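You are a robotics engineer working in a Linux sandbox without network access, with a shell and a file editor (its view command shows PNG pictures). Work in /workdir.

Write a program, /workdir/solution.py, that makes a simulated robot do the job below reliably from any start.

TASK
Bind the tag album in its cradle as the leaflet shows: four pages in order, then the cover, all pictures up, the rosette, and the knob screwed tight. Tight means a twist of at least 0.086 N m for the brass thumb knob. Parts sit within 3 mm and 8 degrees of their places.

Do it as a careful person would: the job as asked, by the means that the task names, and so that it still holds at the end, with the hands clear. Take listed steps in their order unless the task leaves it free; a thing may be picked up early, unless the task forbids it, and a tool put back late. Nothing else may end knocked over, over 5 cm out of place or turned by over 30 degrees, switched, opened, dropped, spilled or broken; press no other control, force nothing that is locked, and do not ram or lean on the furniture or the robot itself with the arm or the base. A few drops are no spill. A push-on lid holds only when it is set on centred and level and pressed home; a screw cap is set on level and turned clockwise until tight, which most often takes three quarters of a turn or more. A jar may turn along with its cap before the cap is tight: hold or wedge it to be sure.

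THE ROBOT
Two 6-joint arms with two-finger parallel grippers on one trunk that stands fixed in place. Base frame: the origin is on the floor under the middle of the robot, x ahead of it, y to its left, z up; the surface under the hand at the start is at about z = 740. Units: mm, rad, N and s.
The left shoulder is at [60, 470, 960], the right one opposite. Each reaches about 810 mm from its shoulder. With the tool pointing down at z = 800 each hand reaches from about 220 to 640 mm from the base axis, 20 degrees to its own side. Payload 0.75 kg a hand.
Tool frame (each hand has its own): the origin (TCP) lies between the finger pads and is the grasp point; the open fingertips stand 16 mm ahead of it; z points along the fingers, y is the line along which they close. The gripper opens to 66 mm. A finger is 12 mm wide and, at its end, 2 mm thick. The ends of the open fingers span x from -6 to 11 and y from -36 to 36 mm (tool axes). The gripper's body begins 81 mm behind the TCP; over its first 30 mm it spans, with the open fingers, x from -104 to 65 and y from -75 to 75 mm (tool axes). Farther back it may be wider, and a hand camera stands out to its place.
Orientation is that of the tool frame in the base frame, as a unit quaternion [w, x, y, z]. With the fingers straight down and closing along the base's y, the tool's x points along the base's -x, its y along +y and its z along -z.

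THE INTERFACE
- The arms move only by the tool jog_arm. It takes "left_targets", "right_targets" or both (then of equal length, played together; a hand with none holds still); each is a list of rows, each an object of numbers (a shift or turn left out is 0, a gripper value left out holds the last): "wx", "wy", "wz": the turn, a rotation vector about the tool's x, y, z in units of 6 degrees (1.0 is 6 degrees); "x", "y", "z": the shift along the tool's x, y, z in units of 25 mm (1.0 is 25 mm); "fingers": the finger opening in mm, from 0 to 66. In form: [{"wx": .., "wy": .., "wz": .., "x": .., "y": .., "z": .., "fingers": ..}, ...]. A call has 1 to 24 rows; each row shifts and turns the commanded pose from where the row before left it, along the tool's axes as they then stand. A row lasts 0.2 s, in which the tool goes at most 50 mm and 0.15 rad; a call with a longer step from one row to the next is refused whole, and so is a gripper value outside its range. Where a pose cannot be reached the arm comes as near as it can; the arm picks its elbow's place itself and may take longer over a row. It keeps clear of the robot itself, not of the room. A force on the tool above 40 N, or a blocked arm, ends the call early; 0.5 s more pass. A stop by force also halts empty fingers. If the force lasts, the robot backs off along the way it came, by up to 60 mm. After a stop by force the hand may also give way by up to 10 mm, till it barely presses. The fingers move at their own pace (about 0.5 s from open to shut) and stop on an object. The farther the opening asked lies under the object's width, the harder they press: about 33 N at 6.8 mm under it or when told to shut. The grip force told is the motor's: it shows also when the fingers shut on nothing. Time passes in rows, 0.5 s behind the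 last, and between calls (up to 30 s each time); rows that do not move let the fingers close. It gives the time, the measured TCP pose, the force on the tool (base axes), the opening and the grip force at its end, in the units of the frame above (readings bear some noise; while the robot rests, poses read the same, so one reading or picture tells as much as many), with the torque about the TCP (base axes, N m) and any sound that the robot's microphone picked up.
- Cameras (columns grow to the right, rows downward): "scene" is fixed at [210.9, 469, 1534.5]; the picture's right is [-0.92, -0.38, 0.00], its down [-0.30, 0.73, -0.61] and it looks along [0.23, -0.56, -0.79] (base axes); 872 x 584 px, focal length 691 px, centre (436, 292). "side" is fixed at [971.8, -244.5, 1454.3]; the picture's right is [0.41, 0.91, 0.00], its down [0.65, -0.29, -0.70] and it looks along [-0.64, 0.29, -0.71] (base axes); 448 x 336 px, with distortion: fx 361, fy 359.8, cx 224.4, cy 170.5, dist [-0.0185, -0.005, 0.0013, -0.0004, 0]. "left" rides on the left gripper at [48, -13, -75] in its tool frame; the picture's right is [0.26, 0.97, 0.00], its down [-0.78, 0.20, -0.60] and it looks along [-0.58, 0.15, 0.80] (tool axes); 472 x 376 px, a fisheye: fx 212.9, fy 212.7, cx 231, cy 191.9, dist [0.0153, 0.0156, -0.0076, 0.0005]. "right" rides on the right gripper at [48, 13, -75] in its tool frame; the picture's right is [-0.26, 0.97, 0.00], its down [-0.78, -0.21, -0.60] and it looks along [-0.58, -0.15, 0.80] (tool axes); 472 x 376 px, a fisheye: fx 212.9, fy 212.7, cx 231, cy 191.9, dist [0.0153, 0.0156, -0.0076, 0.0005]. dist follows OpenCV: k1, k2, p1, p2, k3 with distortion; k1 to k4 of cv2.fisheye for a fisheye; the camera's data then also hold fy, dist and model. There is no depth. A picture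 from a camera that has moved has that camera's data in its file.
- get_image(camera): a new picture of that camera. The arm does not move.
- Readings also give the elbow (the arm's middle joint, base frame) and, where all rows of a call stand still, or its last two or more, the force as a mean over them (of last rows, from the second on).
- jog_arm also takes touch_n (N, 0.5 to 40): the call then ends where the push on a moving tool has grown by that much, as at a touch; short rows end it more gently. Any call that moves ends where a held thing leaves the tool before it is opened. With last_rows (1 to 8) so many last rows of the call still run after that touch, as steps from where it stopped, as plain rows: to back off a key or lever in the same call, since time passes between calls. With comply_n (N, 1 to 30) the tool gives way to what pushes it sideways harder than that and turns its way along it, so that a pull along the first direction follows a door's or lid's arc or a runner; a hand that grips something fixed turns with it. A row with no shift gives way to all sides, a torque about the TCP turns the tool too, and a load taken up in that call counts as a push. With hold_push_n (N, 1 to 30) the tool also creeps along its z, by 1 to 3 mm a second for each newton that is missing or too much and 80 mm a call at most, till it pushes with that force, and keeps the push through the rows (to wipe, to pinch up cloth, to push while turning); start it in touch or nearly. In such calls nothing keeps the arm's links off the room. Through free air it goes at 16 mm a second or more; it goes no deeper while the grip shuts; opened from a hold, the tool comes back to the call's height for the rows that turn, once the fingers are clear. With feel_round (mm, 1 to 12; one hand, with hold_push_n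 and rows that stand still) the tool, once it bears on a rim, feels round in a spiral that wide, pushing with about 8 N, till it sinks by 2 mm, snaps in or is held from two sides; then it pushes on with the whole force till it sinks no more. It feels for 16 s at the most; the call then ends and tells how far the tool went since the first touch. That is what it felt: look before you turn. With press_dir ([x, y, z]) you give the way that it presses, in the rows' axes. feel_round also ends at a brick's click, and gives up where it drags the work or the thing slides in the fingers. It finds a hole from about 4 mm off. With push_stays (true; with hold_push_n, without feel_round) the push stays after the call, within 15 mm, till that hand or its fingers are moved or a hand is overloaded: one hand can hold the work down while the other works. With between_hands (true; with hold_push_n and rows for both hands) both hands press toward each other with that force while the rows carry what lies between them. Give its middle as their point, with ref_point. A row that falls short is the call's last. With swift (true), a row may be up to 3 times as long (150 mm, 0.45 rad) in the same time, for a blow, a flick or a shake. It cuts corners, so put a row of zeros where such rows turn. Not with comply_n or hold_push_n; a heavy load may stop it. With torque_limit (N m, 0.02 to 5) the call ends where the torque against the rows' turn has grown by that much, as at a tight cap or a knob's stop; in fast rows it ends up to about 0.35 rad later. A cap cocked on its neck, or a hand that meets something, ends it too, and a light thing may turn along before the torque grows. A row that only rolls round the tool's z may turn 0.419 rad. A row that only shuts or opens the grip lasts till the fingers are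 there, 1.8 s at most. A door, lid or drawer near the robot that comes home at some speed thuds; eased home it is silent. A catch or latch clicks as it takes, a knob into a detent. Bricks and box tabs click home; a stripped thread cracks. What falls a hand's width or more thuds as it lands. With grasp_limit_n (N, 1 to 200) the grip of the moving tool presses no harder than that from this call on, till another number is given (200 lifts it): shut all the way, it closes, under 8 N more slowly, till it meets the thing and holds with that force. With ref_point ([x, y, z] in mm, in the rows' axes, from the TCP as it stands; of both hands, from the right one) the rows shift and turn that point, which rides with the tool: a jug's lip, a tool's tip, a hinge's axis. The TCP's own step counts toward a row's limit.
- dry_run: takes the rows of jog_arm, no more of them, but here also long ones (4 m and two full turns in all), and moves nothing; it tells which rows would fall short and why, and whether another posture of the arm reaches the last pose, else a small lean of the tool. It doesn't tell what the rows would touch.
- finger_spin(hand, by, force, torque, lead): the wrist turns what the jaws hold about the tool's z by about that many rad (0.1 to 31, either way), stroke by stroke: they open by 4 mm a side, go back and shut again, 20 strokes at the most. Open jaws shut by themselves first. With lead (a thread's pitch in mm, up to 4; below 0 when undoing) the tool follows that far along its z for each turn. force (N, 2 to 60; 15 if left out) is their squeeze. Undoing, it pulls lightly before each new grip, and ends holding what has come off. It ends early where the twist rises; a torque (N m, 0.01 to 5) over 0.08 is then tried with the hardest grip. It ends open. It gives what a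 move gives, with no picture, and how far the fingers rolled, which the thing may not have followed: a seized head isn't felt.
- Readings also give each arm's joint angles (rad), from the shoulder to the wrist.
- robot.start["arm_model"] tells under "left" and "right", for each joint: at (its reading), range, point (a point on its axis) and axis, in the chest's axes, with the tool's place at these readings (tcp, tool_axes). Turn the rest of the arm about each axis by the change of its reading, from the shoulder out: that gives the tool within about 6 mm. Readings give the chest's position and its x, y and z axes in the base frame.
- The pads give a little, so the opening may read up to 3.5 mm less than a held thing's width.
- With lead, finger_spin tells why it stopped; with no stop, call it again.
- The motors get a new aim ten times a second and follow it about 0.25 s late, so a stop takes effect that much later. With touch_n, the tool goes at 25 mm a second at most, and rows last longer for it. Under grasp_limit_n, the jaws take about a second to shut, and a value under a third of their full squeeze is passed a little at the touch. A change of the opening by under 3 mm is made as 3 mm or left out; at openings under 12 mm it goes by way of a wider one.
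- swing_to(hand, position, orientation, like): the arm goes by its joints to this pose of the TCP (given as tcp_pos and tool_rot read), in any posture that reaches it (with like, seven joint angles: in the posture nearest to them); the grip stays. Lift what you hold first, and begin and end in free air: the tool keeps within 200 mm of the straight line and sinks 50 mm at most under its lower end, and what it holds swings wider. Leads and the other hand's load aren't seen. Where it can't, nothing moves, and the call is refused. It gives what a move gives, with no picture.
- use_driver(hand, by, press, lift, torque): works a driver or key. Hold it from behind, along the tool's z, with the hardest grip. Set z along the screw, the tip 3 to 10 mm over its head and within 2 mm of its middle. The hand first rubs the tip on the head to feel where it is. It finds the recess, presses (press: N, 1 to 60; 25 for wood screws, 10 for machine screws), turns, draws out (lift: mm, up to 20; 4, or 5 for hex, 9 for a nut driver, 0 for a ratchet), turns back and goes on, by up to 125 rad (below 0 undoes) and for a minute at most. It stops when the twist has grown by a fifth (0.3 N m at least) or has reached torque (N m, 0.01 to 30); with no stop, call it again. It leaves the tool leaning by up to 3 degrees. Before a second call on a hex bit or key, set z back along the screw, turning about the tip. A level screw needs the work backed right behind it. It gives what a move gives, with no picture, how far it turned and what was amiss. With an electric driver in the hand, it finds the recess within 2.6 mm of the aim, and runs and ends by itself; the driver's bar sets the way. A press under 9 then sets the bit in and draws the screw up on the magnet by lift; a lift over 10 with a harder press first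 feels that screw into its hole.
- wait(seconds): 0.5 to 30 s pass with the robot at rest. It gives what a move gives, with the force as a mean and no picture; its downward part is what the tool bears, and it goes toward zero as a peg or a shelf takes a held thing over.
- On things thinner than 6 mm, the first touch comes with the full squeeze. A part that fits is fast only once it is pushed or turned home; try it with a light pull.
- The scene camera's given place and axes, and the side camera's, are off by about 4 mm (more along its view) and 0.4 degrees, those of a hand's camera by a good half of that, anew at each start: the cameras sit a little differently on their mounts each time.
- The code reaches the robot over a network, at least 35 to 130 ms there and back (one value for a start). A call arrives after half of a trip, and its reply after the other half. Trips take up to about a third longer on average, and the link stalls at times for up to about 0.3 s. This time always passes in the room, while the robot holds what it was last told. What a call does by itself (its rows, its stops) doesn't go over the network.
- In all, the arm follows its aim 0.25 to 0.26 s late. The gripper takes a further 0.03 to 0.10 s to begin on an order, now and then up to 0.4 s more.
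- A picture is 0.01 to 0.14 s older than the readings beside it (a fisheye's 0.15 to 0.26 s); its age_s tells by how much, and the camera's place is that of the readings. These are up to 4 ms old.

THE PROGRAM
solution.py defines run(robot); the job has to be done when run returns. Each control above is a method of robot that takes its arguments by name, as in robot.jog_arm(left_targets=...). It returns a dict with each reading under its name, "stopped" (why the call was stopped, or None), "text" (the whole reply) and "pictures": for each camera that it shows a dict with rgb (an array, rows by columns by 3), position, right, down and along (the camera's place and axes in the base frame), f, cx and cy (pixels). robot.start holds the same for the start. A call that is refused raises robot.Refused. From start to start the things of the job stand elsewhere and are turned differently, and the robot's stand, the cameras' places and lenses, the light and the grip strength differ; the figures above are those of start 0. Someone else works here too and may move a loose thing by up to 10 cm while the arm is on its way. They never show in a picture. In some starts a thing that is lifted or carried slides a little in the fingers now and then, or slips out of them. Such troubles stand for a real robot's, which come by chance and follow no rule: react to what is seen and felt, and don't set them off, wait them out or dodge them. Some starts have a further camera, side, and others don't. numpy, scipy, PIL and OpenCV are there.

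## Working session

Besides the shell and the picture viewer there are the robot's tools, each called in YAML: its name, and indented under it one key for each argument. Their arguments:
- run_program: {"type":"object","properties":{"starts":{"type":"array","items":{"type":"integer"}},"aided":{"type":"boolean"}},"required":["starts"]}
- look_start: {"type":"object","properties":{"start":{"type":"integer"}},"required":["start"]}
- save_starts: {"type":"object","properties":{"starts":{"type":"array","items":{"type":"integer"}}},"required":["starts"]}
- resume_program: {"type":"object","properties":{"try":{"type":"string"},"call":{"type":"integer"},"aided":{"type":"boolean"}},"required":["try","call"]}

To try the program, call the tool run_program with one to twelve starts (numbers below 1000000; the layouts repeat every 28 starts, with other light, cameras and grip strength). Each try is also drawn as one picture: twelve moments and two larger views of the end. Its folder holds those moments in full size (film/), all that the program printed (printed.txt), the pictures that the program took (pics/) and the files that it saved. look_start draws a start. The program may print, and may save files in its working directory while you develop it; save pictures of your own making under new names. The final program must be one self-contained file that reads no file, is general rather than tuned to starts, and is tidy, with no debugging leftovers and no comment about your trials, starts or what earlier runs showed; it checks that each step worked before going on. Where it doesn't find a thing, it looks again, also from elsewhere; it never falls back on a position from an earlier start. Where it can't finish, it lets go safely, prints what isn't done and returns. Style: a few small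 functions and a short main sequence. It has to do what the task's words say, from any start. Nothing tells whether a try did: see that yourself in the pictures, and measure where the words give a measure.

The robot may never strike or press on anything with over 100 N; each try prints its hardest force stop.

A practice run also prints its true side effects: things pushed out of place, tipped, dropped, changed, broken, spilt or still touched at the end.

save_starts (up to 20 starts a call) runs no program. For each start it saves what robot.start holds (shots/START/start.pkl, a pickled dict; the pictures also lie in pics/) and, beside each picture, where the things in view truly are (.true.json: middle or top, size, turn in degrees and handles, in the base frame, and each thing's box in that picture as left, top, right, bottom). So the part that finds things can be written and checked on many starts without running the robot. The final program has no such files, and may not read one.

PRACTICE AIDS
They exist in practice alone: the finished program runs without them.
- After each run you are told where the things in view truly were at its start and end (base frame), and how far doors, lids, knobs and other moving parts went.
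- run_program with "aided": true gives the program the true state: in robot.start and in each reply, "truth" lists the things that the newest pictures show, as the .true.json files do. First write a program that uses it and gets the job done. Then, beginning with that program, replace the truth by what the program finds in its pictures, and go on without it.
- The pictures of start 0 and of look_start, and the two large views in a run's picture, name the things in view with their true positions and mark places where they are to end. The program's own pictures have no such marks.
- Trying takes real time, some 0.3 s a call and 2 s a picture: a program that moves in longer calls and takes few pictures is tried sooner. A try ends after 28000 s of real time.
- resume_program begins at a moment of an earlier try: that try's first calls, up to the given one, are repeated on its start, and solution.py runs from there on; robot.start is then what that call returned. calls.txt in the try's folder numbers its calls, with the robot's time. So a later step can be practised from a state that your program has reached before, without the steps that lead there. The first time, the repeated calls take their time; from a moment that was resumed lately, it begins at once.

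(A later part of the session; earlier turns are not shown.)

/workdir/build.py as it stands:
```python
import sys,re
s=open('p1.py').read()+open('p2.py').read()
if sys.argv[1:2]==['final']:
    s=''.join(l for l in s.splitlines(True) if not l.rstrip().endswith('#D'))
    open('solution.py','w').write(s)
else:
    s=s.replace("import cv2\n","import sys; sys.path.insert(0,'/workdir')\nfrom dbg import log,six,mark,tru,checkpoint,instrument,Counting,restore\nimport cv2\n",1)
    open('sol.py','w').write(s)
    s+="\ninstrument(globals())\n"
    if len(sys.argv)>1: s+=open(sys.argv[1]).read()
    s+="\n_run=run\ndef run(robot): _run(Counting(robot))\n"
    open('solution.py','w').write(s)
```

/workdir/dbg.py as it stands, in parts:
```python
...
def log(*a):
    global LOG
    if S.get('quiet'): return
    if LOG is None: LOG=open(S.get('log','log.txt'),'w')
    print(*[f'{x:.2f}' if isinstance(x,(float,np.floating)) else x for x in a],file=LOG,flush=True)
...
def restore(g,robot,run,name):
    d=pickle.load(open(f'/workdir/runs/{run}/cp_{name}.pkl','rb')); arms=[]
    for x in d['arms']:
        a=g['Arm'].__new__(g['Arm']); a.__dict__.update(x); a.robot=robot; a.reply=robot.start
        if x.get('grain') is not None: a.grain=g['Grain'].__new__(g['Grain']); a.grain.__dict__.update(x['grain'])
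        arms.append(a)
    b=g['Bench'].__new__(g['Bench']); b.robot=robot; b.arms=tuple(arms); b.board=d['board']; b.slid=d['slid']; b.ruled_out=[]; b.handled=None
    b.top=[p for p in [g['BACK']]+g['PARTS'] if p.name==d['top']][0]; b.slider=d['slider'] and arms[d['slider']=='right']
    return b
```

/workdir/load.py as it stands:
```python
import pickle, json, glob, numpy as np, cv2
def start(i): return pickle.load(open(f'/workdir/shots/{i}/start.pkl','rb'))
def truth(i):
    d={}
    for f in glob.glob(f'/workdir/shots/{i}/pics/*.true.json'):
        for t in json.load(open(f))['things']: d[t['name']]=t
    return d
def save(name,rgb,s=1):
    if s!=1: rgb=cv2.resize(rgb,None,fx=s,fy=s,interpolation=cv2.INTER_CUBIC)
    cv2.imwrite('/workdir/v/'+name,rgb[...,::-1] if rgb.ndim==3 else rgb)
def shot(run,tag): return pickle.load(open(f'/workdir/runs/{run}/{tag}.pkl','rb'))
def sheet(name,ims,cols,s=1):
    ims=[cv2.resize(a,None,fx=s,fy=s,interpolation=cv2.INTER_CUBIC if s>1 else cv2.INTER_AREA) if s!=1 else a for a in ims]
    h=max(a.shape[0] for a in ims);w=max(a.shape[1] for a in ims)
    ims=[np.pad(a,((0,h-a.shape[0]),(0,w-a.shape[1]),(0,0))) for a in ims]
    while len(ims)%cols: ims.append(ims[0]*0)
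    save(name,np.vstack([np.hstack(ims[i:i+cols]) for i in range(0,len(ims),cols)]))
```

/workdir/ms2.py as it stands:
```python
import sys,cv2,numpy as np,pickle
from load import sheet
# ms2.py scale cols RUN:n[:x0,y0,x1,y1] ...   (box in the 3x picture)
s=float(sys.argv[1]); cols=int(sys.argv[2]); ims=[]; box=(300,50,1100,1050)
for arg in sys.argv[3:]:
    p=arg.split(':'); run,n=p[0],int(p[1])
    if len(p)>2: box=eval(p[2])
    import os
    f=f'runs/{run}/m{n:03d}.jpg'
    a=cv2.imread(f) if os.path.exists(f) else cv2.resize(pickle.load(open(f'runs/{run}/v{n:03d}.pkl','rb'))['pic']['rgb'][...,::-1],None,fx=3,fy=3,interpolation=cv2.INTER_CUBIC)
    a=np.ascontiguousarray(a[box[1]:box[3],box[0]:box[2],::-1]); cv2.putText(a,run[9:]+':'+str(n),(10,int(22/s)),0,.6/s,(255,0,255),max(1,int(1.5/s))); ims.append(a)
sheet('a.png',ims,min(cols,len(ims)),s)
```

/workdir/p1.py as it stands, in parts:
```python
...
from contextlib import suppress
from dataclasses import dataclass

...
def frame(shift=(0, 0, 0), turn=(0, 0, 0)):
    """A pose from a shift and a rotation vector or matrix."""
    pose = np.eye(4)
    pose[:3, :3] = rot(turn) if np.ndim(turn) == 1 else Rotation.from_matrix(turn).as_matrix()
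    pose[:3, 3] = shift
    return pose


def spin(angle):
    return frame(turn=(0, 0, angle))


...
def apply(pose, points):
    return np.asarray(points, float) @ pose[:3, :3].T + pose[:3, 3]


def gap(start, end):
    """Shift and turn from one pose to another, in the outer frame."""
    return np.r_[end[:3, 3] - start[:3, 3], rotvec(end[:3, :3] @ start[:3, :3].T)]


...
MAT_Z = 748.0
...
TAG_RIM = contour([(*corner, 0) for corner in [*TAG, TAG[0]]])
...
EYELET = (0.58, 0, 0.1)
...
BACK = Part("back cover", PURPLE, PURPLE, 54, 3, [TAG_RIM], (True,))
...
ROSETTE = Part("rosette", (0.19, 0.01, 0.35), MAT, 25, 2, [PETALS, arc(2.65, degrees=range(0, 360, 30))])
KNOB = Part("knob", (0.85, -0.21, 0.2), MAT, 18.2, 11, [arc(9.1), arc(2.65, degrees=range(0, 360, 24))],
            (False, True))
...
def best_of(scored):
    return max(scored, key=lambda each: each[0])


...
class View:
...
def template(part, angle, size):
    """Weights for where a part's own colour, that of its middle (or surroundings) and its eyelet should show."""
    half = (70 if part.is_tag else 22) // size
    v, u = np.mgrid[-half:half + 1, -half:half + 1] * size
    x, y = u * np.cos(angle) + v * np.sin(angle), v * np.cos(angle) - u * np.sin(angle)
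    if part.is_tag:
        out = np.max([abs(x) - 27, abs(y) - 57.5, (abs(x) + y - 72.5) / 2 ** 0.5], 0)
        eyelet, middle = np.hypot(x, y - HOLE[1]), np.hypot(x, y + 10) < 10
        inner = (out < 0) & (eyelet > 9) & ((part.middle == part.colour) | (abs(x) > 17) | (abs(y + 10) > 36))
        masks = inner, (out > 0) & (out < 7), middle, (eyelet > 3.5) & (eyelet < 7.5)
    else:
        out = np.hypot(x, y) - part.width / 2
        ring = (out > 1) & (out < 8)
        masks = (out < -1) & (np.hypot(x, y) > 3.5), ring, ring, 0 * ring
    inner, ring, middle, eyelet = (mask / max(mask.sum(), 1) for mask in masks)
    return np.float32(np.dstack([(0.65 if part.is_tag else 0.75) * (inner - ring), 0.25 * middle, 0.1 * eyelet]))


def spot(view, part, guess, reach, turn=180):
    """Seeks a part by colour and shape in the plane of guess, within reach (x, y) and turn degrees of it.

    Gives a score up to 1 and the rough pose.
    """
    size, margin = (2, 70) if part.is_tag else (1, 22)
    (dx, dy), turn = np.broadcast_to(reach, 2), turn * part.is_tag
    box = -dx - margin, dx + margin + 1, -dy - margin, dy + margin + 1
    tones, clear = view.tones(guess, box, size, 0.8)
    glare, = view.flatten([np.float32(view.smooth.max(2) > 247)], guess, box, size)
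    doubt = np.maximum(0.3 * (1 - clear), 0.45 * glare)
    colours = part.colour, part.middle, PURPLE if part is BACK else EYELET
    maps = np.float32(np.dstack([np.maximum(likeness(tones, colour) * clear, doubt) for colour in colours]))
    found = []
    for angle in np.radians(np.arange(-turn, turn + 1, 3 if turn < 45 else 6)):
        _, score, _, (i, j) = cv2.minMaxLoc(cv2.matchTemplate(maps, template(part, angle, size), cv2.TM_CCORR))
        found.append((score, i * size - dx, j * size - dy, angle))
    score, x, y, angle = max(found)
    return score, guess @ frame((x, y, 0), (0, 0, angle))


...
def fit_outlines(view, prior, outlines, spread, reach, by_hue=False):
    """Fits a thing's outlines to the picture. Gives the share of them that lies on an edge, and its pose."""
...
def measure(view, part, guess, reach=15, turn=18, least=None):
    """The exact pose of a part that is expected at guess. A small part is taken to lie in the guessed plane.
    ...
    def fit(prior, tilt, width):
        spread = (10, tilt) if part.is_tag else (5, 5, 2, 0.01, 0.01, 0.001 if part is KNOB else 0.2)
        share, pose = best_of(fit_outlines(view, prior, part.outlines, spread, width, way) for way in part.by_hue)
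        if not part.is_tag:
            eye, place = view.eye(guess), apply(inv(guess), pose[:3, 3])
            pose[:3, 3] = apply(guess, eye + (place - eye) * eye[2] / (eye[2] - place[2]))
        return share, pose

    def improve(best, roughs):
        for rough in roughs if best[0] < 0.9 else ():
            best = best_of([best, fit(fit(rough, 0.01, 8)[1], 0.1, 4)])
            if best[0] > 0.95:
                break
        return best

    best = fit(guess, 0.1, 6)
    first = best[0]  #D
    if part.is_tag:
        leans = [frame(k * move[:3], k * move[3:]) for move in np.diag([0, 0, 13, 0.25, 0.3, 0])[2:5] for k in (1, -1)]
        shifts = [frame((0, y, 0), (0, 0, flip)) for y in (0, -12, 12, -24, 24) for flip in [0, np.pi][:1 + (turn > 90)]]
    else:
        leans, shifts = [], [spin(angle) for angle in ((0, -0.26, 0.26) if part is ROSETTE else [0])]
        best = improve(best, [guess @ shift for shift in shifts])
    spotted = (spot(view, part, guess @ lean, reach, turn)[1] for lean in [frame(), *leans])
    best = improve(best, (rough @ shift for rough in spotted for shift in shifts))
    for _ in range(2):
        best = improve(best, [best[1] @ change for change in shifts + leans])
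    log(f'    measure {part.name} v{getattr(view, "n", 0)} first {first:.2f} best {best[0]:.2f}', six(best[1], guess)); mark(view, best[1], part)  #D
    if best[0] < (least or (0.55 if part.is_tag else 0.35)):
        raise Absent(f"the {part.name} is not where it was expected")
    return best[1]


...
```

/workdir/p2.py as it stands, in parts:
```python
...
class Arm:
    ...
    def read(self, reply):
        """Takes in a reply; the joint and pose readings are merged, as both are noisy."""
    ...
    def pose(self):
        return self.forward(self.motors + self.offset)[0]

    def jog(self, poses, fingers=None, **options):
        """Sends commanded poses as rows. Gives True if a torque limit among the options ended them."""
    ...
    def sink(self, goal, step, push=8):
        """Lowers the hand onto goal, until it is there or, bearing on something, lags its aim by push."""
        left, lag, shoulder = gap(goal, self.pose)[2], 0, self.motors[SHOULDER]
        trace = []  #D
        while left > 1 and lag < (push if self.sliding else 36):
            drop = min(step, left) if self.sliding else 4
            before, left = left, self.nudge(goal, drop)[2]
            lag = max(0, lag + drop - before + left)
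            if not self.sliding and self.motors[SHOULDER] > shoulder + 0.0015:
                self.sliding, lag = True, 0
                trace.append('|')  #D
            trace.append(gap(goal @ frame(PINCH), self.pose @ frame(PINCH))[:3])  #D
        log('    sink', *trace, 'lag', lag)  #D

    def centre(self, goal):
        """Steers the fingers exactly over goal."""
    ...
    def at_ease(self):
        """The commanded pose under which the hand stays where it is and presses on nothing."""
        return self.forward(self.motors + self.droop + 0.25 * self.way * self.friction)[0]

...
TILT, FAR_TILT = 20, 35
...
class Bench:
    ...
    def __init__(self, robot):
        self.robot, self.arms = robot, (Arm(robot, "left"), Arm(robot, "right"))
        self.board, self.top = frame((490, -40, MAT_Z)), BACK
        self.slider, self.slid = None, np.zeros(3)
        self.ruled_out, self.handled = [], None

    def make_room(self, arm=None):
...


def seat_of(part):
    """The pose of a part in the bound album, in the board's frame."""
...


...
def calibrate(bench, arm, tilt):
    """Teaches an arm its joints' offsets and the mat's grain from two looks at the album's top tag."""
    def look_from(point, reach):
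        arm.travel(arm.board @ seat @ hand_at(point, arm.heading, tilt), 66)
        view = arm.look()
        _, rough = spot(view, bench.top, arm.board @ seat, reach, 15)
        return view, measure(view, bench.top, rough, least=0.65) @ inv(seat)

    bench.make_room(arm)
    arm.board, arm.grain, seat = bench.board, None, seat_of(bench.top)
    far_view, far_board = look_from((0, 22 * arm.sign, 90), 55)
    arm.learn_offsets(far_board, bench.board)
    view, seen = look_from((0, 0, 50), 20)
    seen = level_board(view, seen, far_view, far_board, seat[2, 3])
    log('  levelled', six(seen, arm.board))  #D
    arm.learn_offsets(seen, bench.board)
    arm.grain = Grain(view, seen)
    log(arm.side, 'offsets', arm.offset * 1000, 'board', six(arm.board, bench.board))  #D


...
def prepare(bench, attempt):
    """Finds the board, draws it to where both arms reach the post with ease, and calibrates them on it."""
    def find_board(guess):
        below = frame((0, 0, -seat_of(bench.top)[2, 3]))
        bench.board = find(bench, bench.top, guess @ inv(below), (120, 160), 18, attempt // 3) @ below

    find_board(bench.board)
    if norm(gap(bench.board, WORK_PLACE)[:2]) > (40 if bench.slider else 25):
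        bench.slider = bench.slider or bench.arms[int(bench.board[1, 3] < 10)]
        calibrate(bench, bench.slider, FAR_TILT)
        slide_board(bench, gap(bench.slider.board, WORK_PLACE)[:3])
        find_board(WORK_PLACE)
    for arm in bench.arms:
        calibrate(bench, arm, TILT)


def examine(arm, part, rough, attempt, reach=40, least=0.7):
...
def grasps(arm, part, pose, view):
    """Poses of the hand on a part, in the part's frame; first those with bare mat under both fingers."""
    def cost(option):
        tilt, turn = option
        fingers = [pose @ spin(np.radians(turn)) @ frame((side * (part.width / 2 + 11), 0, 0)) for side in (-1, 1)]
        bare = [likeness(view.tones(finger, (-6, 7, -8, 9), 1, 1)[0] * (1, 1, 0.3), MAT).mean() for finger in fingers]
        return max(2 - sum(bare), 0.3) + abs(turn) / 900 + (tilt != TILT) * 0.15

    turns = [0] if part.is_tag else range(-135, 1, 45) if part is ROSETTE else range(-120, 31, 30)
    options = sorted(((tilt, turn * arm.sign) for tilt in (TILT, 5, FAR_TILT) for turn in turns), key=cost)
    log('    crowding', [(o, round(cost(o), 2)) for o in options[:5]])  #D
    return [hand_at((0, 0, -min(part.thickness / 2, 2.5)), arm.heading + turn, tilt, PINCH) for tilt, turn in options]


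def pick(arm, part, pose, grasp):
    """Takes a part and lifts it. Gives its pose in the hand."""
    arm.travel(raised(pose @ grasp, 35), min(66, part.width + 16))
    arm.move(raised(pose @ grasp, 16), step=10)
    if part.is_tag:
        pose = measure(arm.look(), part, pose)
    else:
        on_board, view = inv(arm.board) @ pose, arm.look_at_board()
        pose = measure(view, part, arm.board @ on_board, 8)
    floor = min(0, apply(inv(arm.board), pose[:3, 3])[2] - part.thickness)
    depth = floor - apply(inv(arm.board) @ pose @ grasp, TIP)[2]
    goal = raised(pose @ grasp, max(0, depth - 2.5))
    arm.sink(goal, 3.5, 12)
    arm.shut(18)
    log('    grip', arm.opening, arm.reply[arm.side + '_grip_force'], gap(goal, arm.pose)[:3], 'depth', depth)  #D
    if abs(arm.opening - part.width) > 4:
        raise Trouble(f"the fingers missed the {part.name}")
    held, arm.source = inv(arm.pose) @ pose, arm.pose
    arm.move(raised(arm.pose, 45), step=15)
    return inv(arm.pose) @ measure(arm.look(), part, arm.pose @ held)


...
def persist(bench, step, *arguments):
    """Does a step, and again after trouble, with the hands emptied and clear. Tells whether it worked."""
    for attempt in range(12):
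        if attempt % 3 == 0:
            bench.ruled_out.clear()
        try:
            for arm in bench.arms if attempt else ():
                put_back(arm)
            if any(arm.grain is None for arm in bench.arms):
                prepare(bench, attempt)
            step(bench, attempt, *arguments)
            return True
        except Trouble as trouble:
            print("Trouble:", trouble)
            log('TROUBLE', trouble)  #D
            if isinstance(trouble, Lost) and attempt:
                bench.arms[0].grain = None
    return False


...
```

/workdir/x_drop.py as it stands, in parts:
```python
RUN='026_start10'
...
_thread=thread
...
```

View /workdir/v/a.png

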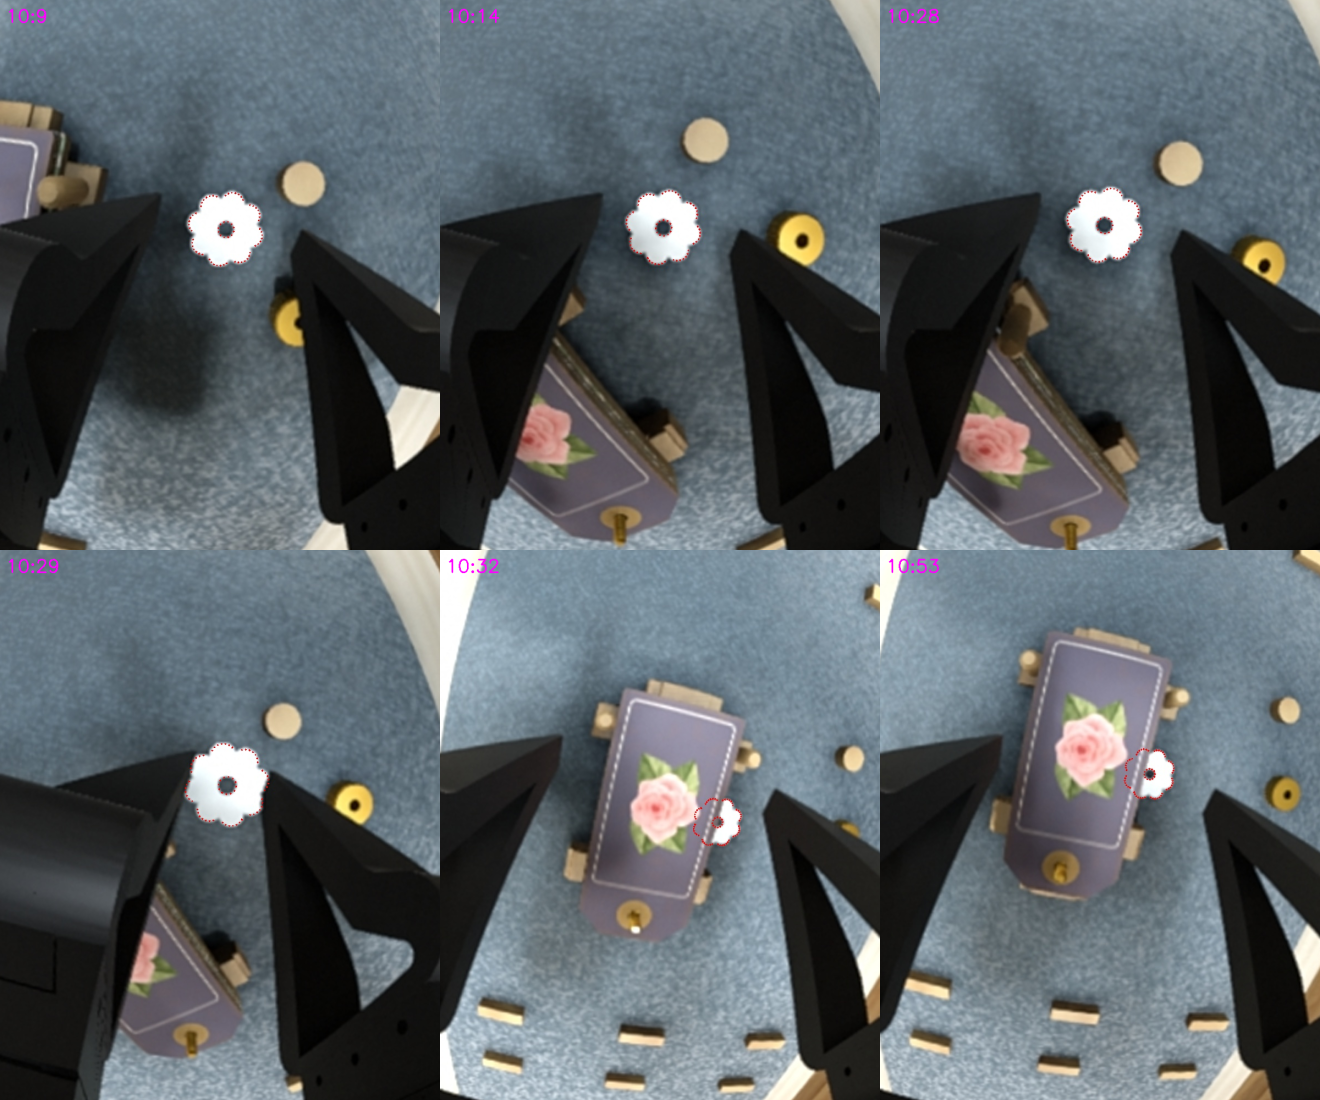

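```bash
cd /workdir && grep -v "^    move\|^    grain\|survey\|measure\|sink\|crossing" runs/027_start10/log.txt | sed -e 's/  */ /g' -e 's/\[ /[/g' -e 's/ \]/]/g' -e 's/\.0\b//g' | sed -n '/stroke 0.13 0.04 True/,$p' | sed -e "s/T ('e washer.*('thumb kno', /   /" -e "s/('back.*//" | tr '\n' '~' | sed -e 's/~   / /g' | tr '~' '\n' | cut -c1-150 | head -60
```

```text
 stroke 0.13 0.04 True turn 2.50 [0.3 -0.2 -1.] [1.3 -1.9 32.1] 17.80 29.00  [445, 81, 781], -141, 180) 
 centred 5 [0.8 -0.4 -0.8]
 stroke 0.03 0.17 False turn 0.69 [0.1 -0. -0.6] [2.1 0.2 32.3] 18.00 29.30  [445, 81, 781], 180, 180) 
 stroke 0.03 0.17 False turn 0.69 [-0.3 0.3 -0.8] [1.9 -0.2 31.9] 17.80 29.30  [445, 81, 781], 141, 180) 
 stroke 0.03 0.17 False turn 0.69 [-0.5 0. -1.] [1.6 0.6 32.1] 17.80 29.20  [444, 82, 781], 103, 179) 
 centred 0 [0. 0.2 -1.7]
 stroke 0.03 0.11 False turn 0.69 [0.4 -0.1 -1.4] [2.7 -0.5 32.2] 17.50 29.20  [445, 81, 781], 63, 179) 
TROUBLE the knob does not withstand the twist
 on post [0.9 -1.4 -1.4]
 T ('thumb kno', [445, 81, 781], 63, 180)
 arrived [-1.7 0.7 0.6]
 centred 2 [-0.1 -0.1 1.9]
 stroke 0.13 0.04 True turn 2.79 [0.3 -0.5 1.9] [0.9 -2. 34.2] 17.20 28.40  [445, 81, 781], -99, 180) 
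 stroke 0.03 0.17 False turn 0.69 [-0.2 -0. -0.2] [2.5 -0.1 33.5] 18.00 29.00  [445, 81, 781], -138, 178) 
 stroke 0.03 0.17 False turn 0.69 [0.6 -0.9 -0.2] [2.1 -0. 32.7] 18.00 29.00  [445, 81, 781], -177, 179) 
 stroke 0.03 0.17 False turn 0.69 [0.2 0. -0.1] [2.2 -0. 33.2] 18.00 29.10  [445, 81, 781], 144, 179) 
 stroke 0.03 0.11 False turn 0.69 [0.6 -0.1 0.1] [2.3 0. 32.9] 17.50 28.50  [444, 81, 781], 104, 180) 
TROUBLE the knob does not withstand the twist
 on post [0.3 -0.7 -2.3]
 T ('thumb kno', [444, 81, 781], 105, 180)
 arrived [-0.3 -0.1 1.]
 stroke 0.13 0.04 True turn 2.74 [0.3 -1.3 1.] [0.9 -2. 34.1] 17.50 28.90  [445, 81, 781], -53, 180) 
 stroke 0.03 0.17 False turn 0.69 [-0.6 -0. 0.] [2.3 -0.1 32.9] 17.20 29.20  [445, 81, 782], -90, 180) 
 centred 0 [-0.2 0. -0.4]
 stroke 0.03 0.17 False turn 0.69 [-0.1 0. -0.4] [2.1 0.3 32.4] 17.20 28.80  [444, 81, 781], -126, 180) 
 stroke 0.03 0.17 False turn 0.69 [-0.2 0.5 0.1] [2.8 0.4 32.7] 17.20 28.80  [444, 81, 781], -162, 180) 
 stroke 0.03 0.11 False turn 0.69 [0. 0.3 0.1] [3. -0. 33.1] 17.20 29.10  [445, 81, 781], 162, 180) 
TROUBLE the knob does not withstand the twist
 on post [0.4 -0.9 -2.6]
 T ('thumb kno', [445, 81, 781], 163, 180)
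 arrived [-1.2 1.4 -1.3]
 centred 5 [0.4 -0.6 -2.1]
 stroke 0.13 0.04 True turn 2.29 [0.2 -0.3 -2.1] [1.1 -1.3 30.8] 17.20 29.10  [445, 81, 781], 35, 180) 
 arrived [-1. 0.8 0.7]
 centred 5 [0.4 -0.7 1.1]
 stroke 0.03 0.17 False turn 0.69 [-0.3 -0. 1.1] [1.8 -0.6 34.3] 17.50 29.10  [445, 80, 781], -4, 179) 
 stroke 0.03 0.17 False turn 0.69 [-0.9 -0.4 0.9] [1.5 -0.6 34.4] 17.20 28.90  [445, 80, 781], -48, 178) 
 stroke 0.03 0.17 False turn 0.69 [-0.2 -0.8 0.9] [1.8 -0.4 34.6] 17.20 29.10  [445, 80, 781], -87, 178) 
 stroke 0.03 0.11 False turn 0.69 [-0.7 -0.2 0.7] [1.6 -1. 34.] 17.20 29.30  [445, 80, 781], -127, 179) 
TROUBLE the knob does not withstand the twist
 on post [0.7 -1.8 -1.7]
 T ('thumb kno', [445, 80, 781], -127, 179)
 arrived [0.3 -0.9 -0.]
 stroke 0.13 0.04 True turn 2.95 [0. -0.9 0.1] [0.1 -1.9 32.] 17.20 28.80  [445, 81, 781], 69, 180) 
 centred 1 [0. 0.3 -0.3]
 stroke 0.03 0.17 False turn 0.69 [0.3 0. -0.2] [2.1 0. 32.8] 17.50 28.50  [445, 81, 781], 29, 179) 
 stroke 0.03 0.17 False turn 0.69 [0.4 0.2 -1.2] [2.4 0. 31.8] 17.20 29.00  [445, 81, 781], -12, 180) 
 stroke 0.03 0.17 False turn 0.69 [-0.1 0.6 -1.9] [2.5 0.7 31.2] 17.20 29.40  [444, 81, 781], -51, 180) 
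 stroke 0.03 0.11 False turn 0.69 [0.1 0.7 -1.5] [2.7 0.4 31.7] 17.20 28.60  [445, 81, 781], -90, 178) 
TROUBLE the knob does not withstand the twist
 on post [0.3 -0.8 -2.4]
 T ('thumb kno', [445, 81, 781], -89, 180)
 arrived [-0.5 1. 0.6]
 stroke 0.13 0.04 False turn 2.99 [0.2 0.3 0.6] [0.3 -2.2 33.6] 17.20 29.10  [445, 81, 781], 103, 180) 
 stroke 0.13 0.04 False turn 2.99 [0. -0.4 0.9] [0.5 -1.5 33.8] 17.50 29.40  [445, 81, 781], -68, 180) 
 stroke 0.13 0.04 False turn 2.99 [-1. 0.1 -0.8] [0.3 -1.1 32.] 18.00 29.30  [445, 81, 781], 123, 180) 
 centred 1 [0.4 -0.1 -1.2]
 stroke 0.13 0.04 True turn 0.29 [0.5 -0.2 -1.] [1.4 -0. 32.1] 17.50 29.10  [445, 80, 781], 108, 180) 
 stroke 0.03 0.17 False turn 0.69 [0.3 -0.4 -1.8] [2.5 -0.4 31.7] 17.80 29.30  [445, 80, 781], 68, 180) 
 centred 0 [0.4 0.1 -1.5]
```

```bash
cd /workdir && python3 - <<'E'
def rep(s,a,b):
    assert s.count(a)==1,(s.count(a),a); return s.replace(a,b)
s=open('p1.py').read()
s=rep(s,"""        share, pose = best_of(fit_outlines(view, prior, part.outlines, spread, width, way) for way in part.by_hue)
        if not part.is_tag:
            eye, place = view.eye(guess), apply(inv(guess), pose[:3, 3])
            pose[:3, 3] = apply(guess, eye + (place - eye) * eye[2] / (eye[2] - place[2]))
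        return share, pose
""","""        return best_of(fit_outlines(view, prior, part.outlines, spread, width, way) for way in part.by_hue)
""")
s=rep(s,"""        leans, shifts = [], [spin(angle) for angle in ((0, -0.26, 0.26) if part is ROSETTE else [0])]
""","""        leans = [frame((0, 0, z)) for z in (-10, 12, 24) if abs(z) <= reach]
        shifts = [spin(angle) for angle in ((0, -0.26, 0.26) if part is ROSETTE else [0])]
""")
s=rep(s,"""    for _ in range(2):
        best = improve(best, [best[1] @ change for change in shifts + leans])
""","""    if part.is_tag:
        for _ in range(2):
            best = improve(best, [best[1] @ change for change in shifts + leans])
    else:
        eye, place = view.eye(guess), apply(inv(guess), best[1][:3, 3])
        best[1][:3, 3] = apply(guess, eye + (place - eye) * eye[2] / (eye[2] - place[2]))
""")
open('p1.py','w').write(s)
s=open('p2.py').read()
s=rep(s,'''        return max(2 - sum(bare), 0.3) + abs(turn) / 900 + (tilt != TILT) * 0.15

''','''        return max(2 - sum(bare), 0.3) + abs(turn) / 900 + abs(tilt - best_tilt) / 100

    best_tilt = 0 if part is ROSETTE and abs(pose[2, 3] - MAT_Z - 12) > 5 else TILT
''')
s=rep(s,"for tilt in (TILT, 5, FAR_TILT) for","for tilt in (TILT, 2, FAR_TILT) for")
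s=rep(s,"    arm.sink(goal, 3.5, 12)\n","    if not arm.sink(goal, 3.5, 11):\n        arm.jog([arm.at_ease()])\n")
s=rep(s,"""        log('    sink', *trace, 'lag', lag)  #D
""","""        log('    sink', *trace, 'lag', lag)  #D
        return left <= 1
""")
s=rep(s,'''lags its aim by push."""''','''lags its aim by push.

        Tells whether it got there.
        """''')
open('p2.py','w').write(s)
E
sed -i "s/^DROPS=.*/DROPS={'rosette':[0.25,0.15,0.1,0.93],'knob':[0.88]}/" x_drop.py; python3 build.py; python3 t31.py | head -6;  python3 build.py x_drop.py
```

```text
rosette free 62 [0.4  0.41 0.41 0.43 0.43 0.44 0.44 0.44 0.44 0.44 0.47 0.47 0.5  0.99] [1. 1. 1. 1. 1. 1. 1. 1.]
rosette post 56 [0.32 0.35 0.35 0.35 0.38 0.38 0.4  0.41 0.43 0.47 0.92 0.93 0.94 0.94] [0.96 0.96 0.96 0.97 0.97 0.99 1.   1.  ]
rosette falsepost 29 [0.37 0.37 0.37 0.4  0.4  0.4  0.4  0.41 0.43 0.43 0.43 0.43 0.43 0.43] [0.47 0.47 0.47 0.47 0.49 0.49 0.5  0.51]
knob free 48 [0.44 0.53 0.84 0.87 0.89 0.93 0.98 0.98 0.98 1.   1.   1.   1.   1.  ] [1. 1. 1. 1. 1. 1. 1. 1.]
knob post 88 [0.4  0.4  0.51 0.58 0.6  0.6  0.6  0.62 0.62 0.64 0.64 0.67 0.67 0.67] [0.91 0.91 0.91 0.91 0.91 0.91 0.96 1.  ]
knob falsepost 85 [0.29 0.31 0.31 0.31 0.33 0.33 0.33 0.33 0.33 0.33 0.33 0.33 0.33 0.33] [0.44 0.44 0.44 0.44 0.44 0.44 0.47 0.51]
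```

resume_program:
  try: "026_start10"
  call: 287
  aided: true

```text
start 10: the program ran to its end; ended at 879 s after 379 calls; force stops 0; side effects: none; picture: runs/028_start10/film.png
truly, at the start (base frame, mm): pink tag page middle [339.0, -155.0, 759.0], turned -90.0 degrees; green tag page middle [514.0, 225.0, 759.0], turned -90.0 degrees; blue tag page middle [474.0, -155.0, 759.0], turned -90.0 degrees; yellow tag page middle [314.0, 225.0, 759.0], turned -90.0 degrees; album front cover middle [414.0, 225.0, 759.0], turned -90.0 degrees; rosette washer middle [344.0, -25.0, 759.0], turned -90.0 degrees; brass thumb knob middle [331.0, 20.0, 753.0], turned 150.0 degrees; album back cover middle [444.0, 35.0, 774.0], turned -90.0 degrees; album project board middle [414.0, 35.0, 762.0], turned -90.0 degrees
truly, at the end (base frame, mm): pink tag page middle [444.0, 35.0, 764.0], turned -90.0 degrees; blue tag page middle [444.0, 35.0, 769.0], turned -90.0 degrees; yellow tag page middle [444.0, 35.0, 771.0], turned -90.0 degrees; album front cover middle [444.0, 35.0, 774.0], turned -90.0 degrees; rosette washer middle [443.0, 79.0, 777.0], turned -90.0 degrees; brass thumb knob middle [419.0, 67.0, 781.0], turned 151.0 degrees; album back cover middle [444.0, 35.0, 774.0], turned -90.0 degrees; album project board middle [414.0, 35.0, 762.0], turned -90.0 degrees
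Trouble: dropped on purpose
Trouble: dropped on purpose
Trouble: dropped on purpose
Trouble: dropped on purpose
Trouble: dropped on purpose
Trouble: the knob is not where it was expected
Trouble: the knob is not where it was expected
Trouble: the knob is not where it was expected
Trouble: the knob is not where it was expected
Trouble: the mat's grain is not in view
Trouble: the front cover is not where it was expected
Trouble: the front cover is not where it was expected
Trouble: the front cover is not where it was expected
Trouble: the front cover is not where it was expected
Trouble: the front cover is not where it was expected
Trouble: the front cover is not where it was expected
```

```bash
cd /workdir && grep -v "^    move\|^    grain\|survey\|        T ('e washer.*back\|stroke 0.13 0.04 False\|crowding" runs/028_start10/log.txt | sed -e 's/  */ /g' -e 's/\[ /[/g' -e 's/ \]/]/g' -e 's/\.0\b//g' | grep -v "measure.*best 1.00" | cut -c1-170 | head -120
```

```text
 find rosette 0.80 [-90. -46. 12. 0. 0. 0.]
 crossing [-99.8 -59.8 11.6]
 sink | [0. -0.5 12.7] [-0. 0.3 7.2] [-0.9 0.6 3.5] [0.7 -0.5 1.] [0.7 -0.1 0.2] lag 1.23
 grip 24.50 15.50 [0.4 -0.2 -0.1] depth -4.42
DROPPED rosette 0.25
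 T ('e washer', [359, -5, 749], -90, 0)
TROUBLE dropped on purpose
 measure rosette v5 first 0.29 best 0.38 [-3.1 8.9 0. -0. -0. -17.8]
 find rosette 0.87 [-81. -38. 12. 0. 0. 0.]
 crossing [-84.3 -40. 1.9]
 sink | [1.3 -1.4 13.] [0.5 -0.5 8.9] [0.8 -1. 6.7] [0.3 -0.5 3.3] [-0.2 0.3 0.7] lag 2.11
 grip 24.20 17.40 [1. 0.6 0.5] depth 4.15
 measure rosette v10 first 0.84 best 0.86 [0.9 -0.2 0. 0.2 0.1 0.1]
DROPPED rosette 0.15
 T ('e washer', [362, -1, 749], -90, 0)
TROUBLE dropped on purpose
 measure rosette v11 first 0.38 best 0.40 [-1. 4.7 0. 0. 0. -6.4]
 find rosette 0.86 [-76. -33. 12. 0. 0. 0.]
 measure rosette v14 first 0.95 best 0.95 [-1.9 -0.7 0. -0. 0. -0.]
 crossing [-81.4 -36.1 3.4]
 sink | [-0.7 2.1 10.5] [-0.4 0.2 6.9] [-0.3 1.1 2.5] [-0.3 0.4 0.8] lag 0.83
 grip 24.20 16.60 [1.2 -0.8 0.9] depth 2.75
 measure rosette v16 first 0.94 best 0.94 [1. -0.8 0. -0. -0. -0.4]
DROPPED rosette 0.10
 T ('e washer', [362, 3, 749], -90, 0)
TROUBLE dropped on purpose
 measure rosette v17 first 0.32 best 0.41 [1.5 4.4 0. -0. 0. -20.1]
 find rosette 0.84 [-77. -25. 12. 0. 0. 0.]
 measure rosette v20 first 0.84 best 0.94 [-1.7 -0.9 0. -0.2 -0.1 0.2]
 crossing [-81.7 -31.2 2.1]
 sink | [1. -0.4 9.3] [1.1 -0.4 6.5] [0.9 -0.2 3.1] [0.3 0.8 1.5] [0.8 0.3 0.4] lag 2.70
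 grip 24.20 16.90 [1.1 0. 0.5] depth 4.09
 measure rosette v22 first 0.86 best 0.86 [0.5 -0.4 0. 0.1 0. 0.2]
DROPPED rosette 0.93
 T ('e washer', [430, 67, 777], -90, 0)
TROUBLE dropped on purpose
 measure rosette v23 first 0.34 best 0.35 [-0.8 -4.8 0. 0. -0. -0.2]
 find rosette 0.51 [-94. -57. 12. 0. 0. 0.]
 find rosette 0.43 [-91. -46. 12. 0. 0. 0.]
 find rosette 0.59 [-11. 33. 12. 0. 0. 0.]
 find rosette 0.48 [-95. -56. 12. 0. 0. 0.]
 find rosette 0.58 [-10. 23. 12. 0. 0. 0.]
 crossing [-13.7 32.1 29.8]
 sink | [0.2 -0. 14.6] [0.5 -0.4 12.1] [-1.4 1.2 6.2] [-2.2 1.6 2.] [-1.1 -0.1 1.8] [-0.5 -0.5 1.8] [1.3 -2.2 1.6] [1.3 -2.2 1.5] [1.1 -2. 1.6] [1. -2. 1.6] [1.3 -2.2 1.5
 grip 24.00 16.70 [0.5 -1.8 2.1] depth -23.63
 measure rosette v31 first 0.96 best 0.96 [1.1 -1.1 0. 0. -0.1 0.3]
 measure rosette v32 first 0.96 best 0.96 [-0.2 0.1 0. 0. -0. 0.1]
 mouth [0.7 0.9 68.8] [0. -0.3 0.3]
 sink | [-0. 0.7 6.] [1.6 -1.9 6.] [1.1 -1.8 5.4] [-0.3 -0.3 2.2] [0.2 1.1 -0.5] lag 3.22
 mouth [0.2 0.6 44.8] [0.3 0.4 0.3]
 centred 3 [-0.3 0.3 1.2]
 sink [0.3 -0.2 6.1] [0.6 -0.6 4.9] [1.2 -1.2 3.5] [-0.7 0.3 0.3] lag 1.11
 measure rosette v34 first 0.92 best 0.92 [-0. -0. 0. 0.1 -0. -0.2]
 mouth [-0.8 0.3 35.] [0.5 0.7 -0.4]
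 measure rosette v35 first 0.94 best 0.94 [-0. 0.5 0. 0. 0. -0.4]
 measure rosette v36 first 0.96 best 0.96 [-0.6 -0. 0. -0. 0. 0.4]
 crossing [-0.6 44.6 29.8]
 on post [-0.6 0.6 -0.]
 T ('e washer', [443, 79, 777], -90, 0)
RESULT rosette True
 find knob 0.64 [-104. 0. 12. 0. 0. 0.]
 crossing [-113.3 -14.4 10.]
 sink | [1. -0.8 13.5] [0.8 -0.4 9.7] [-1.4 1. 4.3] [-0.1 0.5 1.7] [-0.2 0.6 0.] lag 0.93
 grip 18.00 15.70 [0.4 0.2 -0.6] depth -2.33
DROPPED knob 0.88
 T ('thumb kno', [419, 67, 781], 151, 0)
TROUBLE dropped on purpose
 measure knob v41 first 0.24 best 0.24 [1.1 0.7 0. -0. 0. -0.]
 find knob 0.60 [-22. 34. 12. 0. 0. 0.]
 find knob 0.57 [-20. 46. 12. 0. 0. 0.]
 find knob 0.63 [-22. 19. 12. 0. 0. 0.]
 measure knob v45 first 0.31 best 0.88 [-11.2 13.6 0. 0. 0.1 -0.]
 measure knob v46 first 0.18 best 0.33 [7.6 -2.7 0. -0. 0. -0.]
TROUBLE the knob is not where it was expected
 measure knob v47 first 0.33 best 0.33 [0.3 -0.5 0. 0. -0. 0.]
 find knob 0.57 [-19. 49. 12. 0. 0. 0.]
 find knob 0.35 [-96. -56. 12. 0. 0. 0.]
 find knob 0.57 [-18. 57. 12. 0. 0. 0.]
 find knob 0.38 [69. 172. 12. 0. 0. 0.]
 find knob 0.37 [-97. -59. 12. 0. 0. 0.]
 measure knob v53 first 0.53 best 0.53 [-1.5 -0. 0. -0. -0. -0.]
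TROUBLE the knob is not where it was expected
 measure knob v54 first 0.40 best 0.40 [2. -1.1 -0. 0. 0. -0.]
 measure knob v55 first 0.38 best 0.38 [-1.2 -0.3 0. 0. 0. 0.]
 find knob 0.63 [-22. 19. 12. 0. 0. 0.]
 measure knob v57 first 0.38 best 0.93 [-12.7 22.6 0. 0.1 0.1 -0.]
 measure knob v58 first 0.29 best 0.49 [7.6 -1.7 -0. 0.1 0. -0.]
TROUBLE the knob is not where it was expected
 measure knob v59 first 0.27 best 0.27 [1.4 0.5 0. 0. 0. 0.]
 find knob 0.47 [-19. 56. 12. 0. 0. 0.]
 find knob 0.38 [82. 233. 12. 0. 0. 0.]
 find knob 0.34 [-108. -159. 12. 0. 0. 0.]
 find knob 0.56 [-19. 49. 12. 0. 0. 0.]
 find knob 0.36 [-96. -57. 12. 0. 0. 0.]
 measure knob v65 first 0.27 best 0.43 [8.6 4.1 0. 0. -0. -0.]
TROUBLE the knob is not where it was expected
 measure knob v66 first 0.33 best 0.33 [0.4 0.4 -0. -0. 0. -0.]
 find knob 0.39 [83. 233. 12. 0. 0. 0.]
 find knob 0.34 [-108. -219. 12. 0. 0. 0.]
 find knob 0.42 [-94. -218. 12. 0. 0. 0.]
 find knob 0.38 [-97. -57. 12. 0. 0. 0.]
 find knob 0.32 [-93. -220. 12. 0. 0. 0.]
TROUBLE the mat's grain is not in view
 find front cover 0.62 [4.7 3.9 27.8 0. -0. -0.]
 measure front cover v73 first 0.57 best 0.61 [-0.4 5.1 9.7 -0.7 -13.9 0.9]
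TROUBLE the front cover is not where it was expected
 find front cover 0.62 [-0.4 0. 27.8 -0. -0. -0.2]
 measure front cover v75 first 0.51 best 0.57 [-0.1 4. 1.6 0. -3.7 0.5]
TROUBLE the front cover is not where it was expected
 find front cover 0.61 [0.4 0.1 27.8 0. -0. -0.1]
 measure front cover v77 first 0.50 best 0.56 [-0.4 4. 1.6 0.1 -3. 0.7]
TROUBLE the front cover is not where it was expected
 find front cover 0.77 [-2.5 -3.9 27.8 0. -0. 0.6]
 measure front cover v79 first 0.53 best 0.60 [2. 4.4 5. -2.3 19.3 -0.4]
TROUBLE the front cover is not where it was expected
 find front cover 0.74 [0.1 0.1 27.8 0. -0. -0.3]
 measure front cover v81 first 0.55 best 0.60 [1.8 4.1 4.9 -1.6 19.6 0.1]
TROUBLE the front cover is not where it was expected
 find front cover 0.76 [0.1 0.1 27.8 0. -0. 0.3]
 measure front cover v83 first 0.49 best 0.55 [1.7 -2.7 4.5 1. 18.4 -0.]
```

```bash
cd /workdir && python3 ms2.py 0.55 3 028_start10:73 028_start10:75 028_start10:79 028_start10:45 028_start10:46 028_start10:53; grep -h "measure front cover" runs/026_*/log.txt | awk '{print $8}' | sort | head -20 | tr '\n' ' '
```

```text
0.70 0.72 0.73 0.74 0.74 0.75 0.75 0.75 0.76 0.76 0.78 0.79 0.80 0.83 0.87 0.88 0.88 0.88 0.88 0.89 
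```

View /workdir/v/a.png

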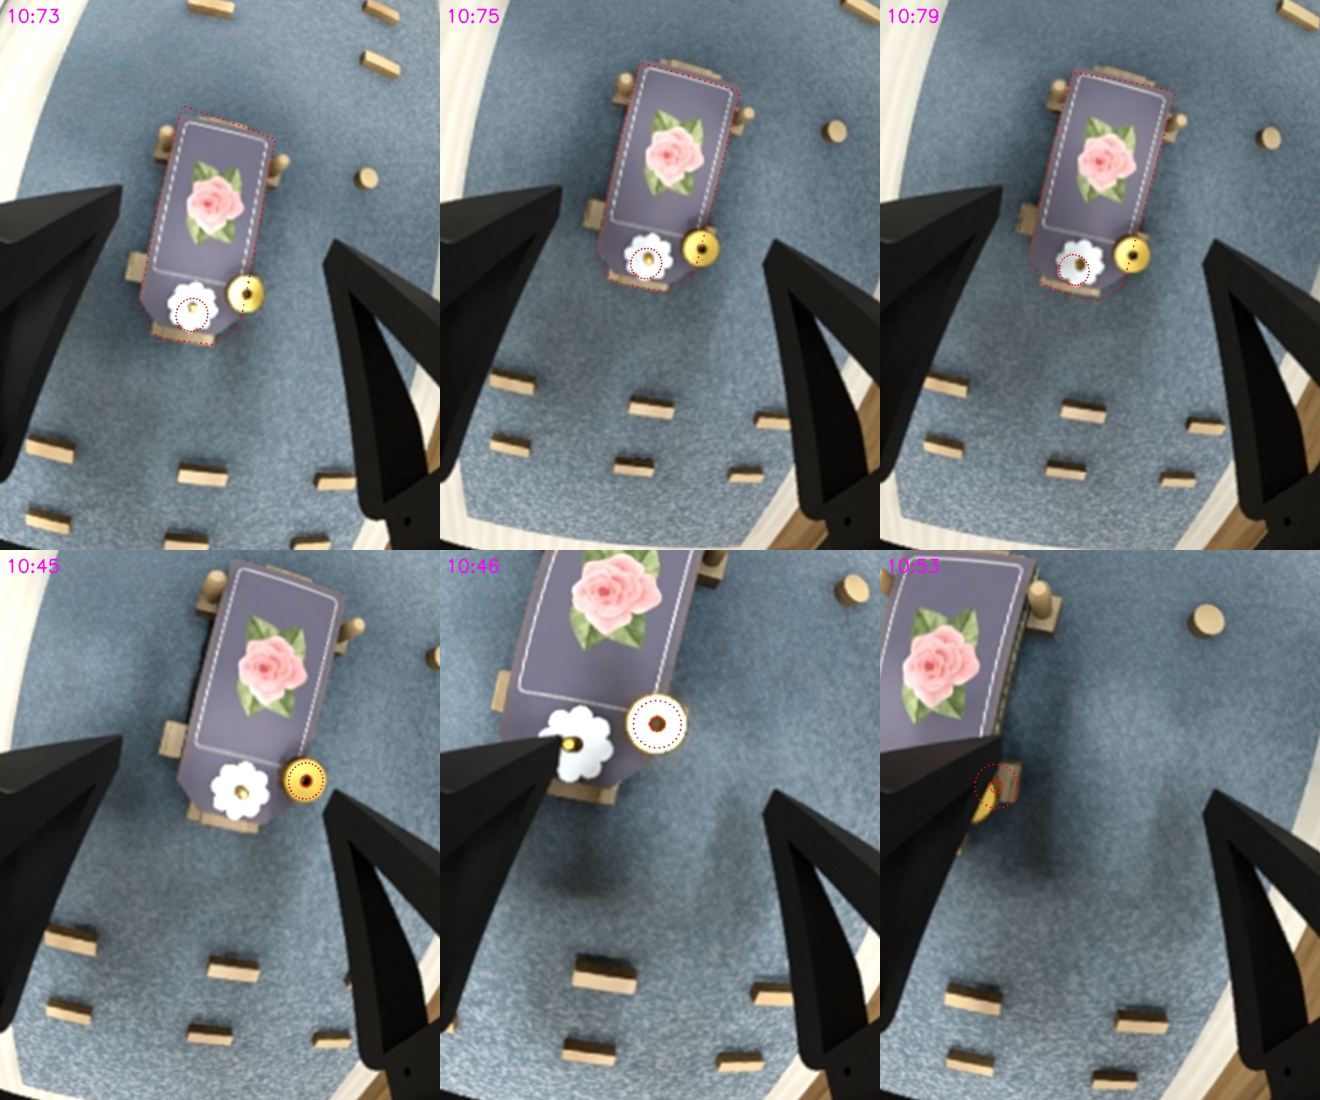

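```bash
cd /workdir && python3 - <<'E'
def rep(s,a,b):
    assert s.count(a)==1,(s.count(a),a); return s.replace(a,b)
s=open('p1.py').read()
s=rep(s,"from dataclasses import dataclass","from dataclasses import dataclass, replace")
s=rep(s,"""    if part.is_tag:
        for _ in range(2):
            best = improve(best, [best[1] @ change for change in shifts + leans])
    else:
        eye, place = view.eye(guess), apply(inv(guess), best[1][:3, 3])
        best[1][:3, 3] = apply(guess, eye + (place - eye) * eye[2] / (eye[2] - place[2]))
""","""    for _ in range(2 * part.is_tag):
        best = improve(best, [best[1] @ change for change in shifts + leans])
    eye, place = view.eye(guess), apply(inv(guess), best[1][:3, 3])
    if not part.is_tag and abs(place[2]) < 8:
        best[1][:3, 3] = apply(guess, eye + (place - eye) * eye[2] / (eye[2] - place[2]))
""")
s=rep(s,"PURPLE if part is BACK else EYELET","EYELET if len(part.outlines) > 1 else part.colour")
open('p1.py','w').write(s)
s=open('p2.py').read()
s=rep(s,"measure(view, bench.top, rough, least=0.65)","measure(view, replace(bench.top, outlines=[TAG_RIM]), rough, least=0.65)")
s=rep(s,"""    find_board(bench.board)
""","""    before = bench.board
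    find_board(before)
    bench.ready &= norm(gap(before, bench.board)[:2]) < 10
    if bench.ready:
        return
""")
s=rep(s,"""        calibrate(bench, arm, TILT)
""","""        calibrate(bench, arm, TILT)
    bench.ready = True
""")
s=rep(s,"self.board, self.top = frame((490, -40, MAT_Z)), BACK","self.board, self.top, self.ready = frame((490, -40, MAT_Z)), BACK, False")
s=rep(s,"    arm.board, arm.grain, seat = bench.board, None, seat_of(bench.top)","    arm.board, seat = bench.board, seat_of(bench.top)")
s=rep(s,"""    for attempt in range(12):
""","""    lost = False
    for attempt in range(12):
""")
s=rep(s,"if any(arm.grain is None for arm in bench.arms):","if lost or not bench.ready:")
s=rep(s,"""            if isinstance(trouble, Lost) and attempt:
                bench.arms[0].grain = None
""","""            lost = isinstance(trouble, Lost)
""")
open('p2.py','w').write(s)
s=open('dbg.py').read()
s=s.replace("b.handled=None","b.handled=None; b.ready=True")
open('dbg.py','w').write(s)
E
cat > x_drop2.py <<'E'
exec(open('/workdir/x_drop.py').read().split('def run')[0].replace("{'rosette':[0.25,0.15,0.1,0.93],'knob':[0.88]}","{'knob':[0.9]}"))
def run(robot):
    bench=restore(globals(),robot,RUN,'knob'); bench.ready=False
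    log('RESULT',persist(bench,add,KNOB))
    bench.ready=False
    log('RESULT',persist(bench,return_board))
    bench.make_room()
E
python3 build.py x_drop2.py
```

```text
(no output)
```

resume_program:
  try: "026_start10"
  call: 338
  aided: true

```text
start 10: the program ran to its end; ended at 2473 s after 1214 calls; force stops 0; side effects: none; picture: runs/029_start10/film.png
truly, at the start (base frame, mm): pink tag page middle [339.0, -155.0, 759.0], turned -90.0 degrees; green tag page middle [514.0, 225.0, 759.0], turned -90.0 degrees; blue tag page middle [474.0, -155.0, 759.0], turned -90.0 degrees; yellow tag page middle [314.0, 225.0, 759.0], turned -90.0 degrees; album front cover middle [414.0, 225.0, 759.0], turned -90.0 degrees; rosette washer middle [344.0, -25.0, 759.0], turned -90.0 degrees; brass thumb knob middle [331.0, 20.0, 753.0], turned 150.0 degrees; album back cover middle [444.0, 35.0, 774.0], turned -90.0 degrees; album project board middle [414.0, 35.0, 762.0], turned -90.0 degrees
truly, at the end (base frame, mm): pink tag page middle [445.0, 34.0, 764.0], turned -89.0 degrees; blue tag page middle [445.0, 34.0, 769.0], turned -89.0 degrees; yellow tag page middle [445.0, 34.0, 771.0], turned -89.0 degrees; album front cover middle [445.0, 34.0, 774.0], turned -89.0 degrees; rosette washer middle [444.0, 79.0, 777.0], turned 176.0 degrees; brass thumb knob middle [444.0, 79.0, 783.0], turned 127.0 degrees; album back cover middle [445.0, 35.0, 774.0], turned -89.0 degrees; album project board middle [415.0, 34.0, 762.0], turned -90.0 degrees
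Trouble: dropped on purpose
Trouble: the knob does not withstand the twist
Trouble: the knob does not withstand the twist
Trouble: the knob does not withstand the twist
Trouble: the knob does not withstand the twist
Trouble: the knob turns without bearing
Trouble: the knob does not withstand the twist
Trouble: the knob does not withstand the twist
Trouble: the knob does not withstand the twist
Trouble: the knob does not withstand the twist
Trouble: the knob does not withstand the twist
Trouble: the knob does not withstand the twist
```

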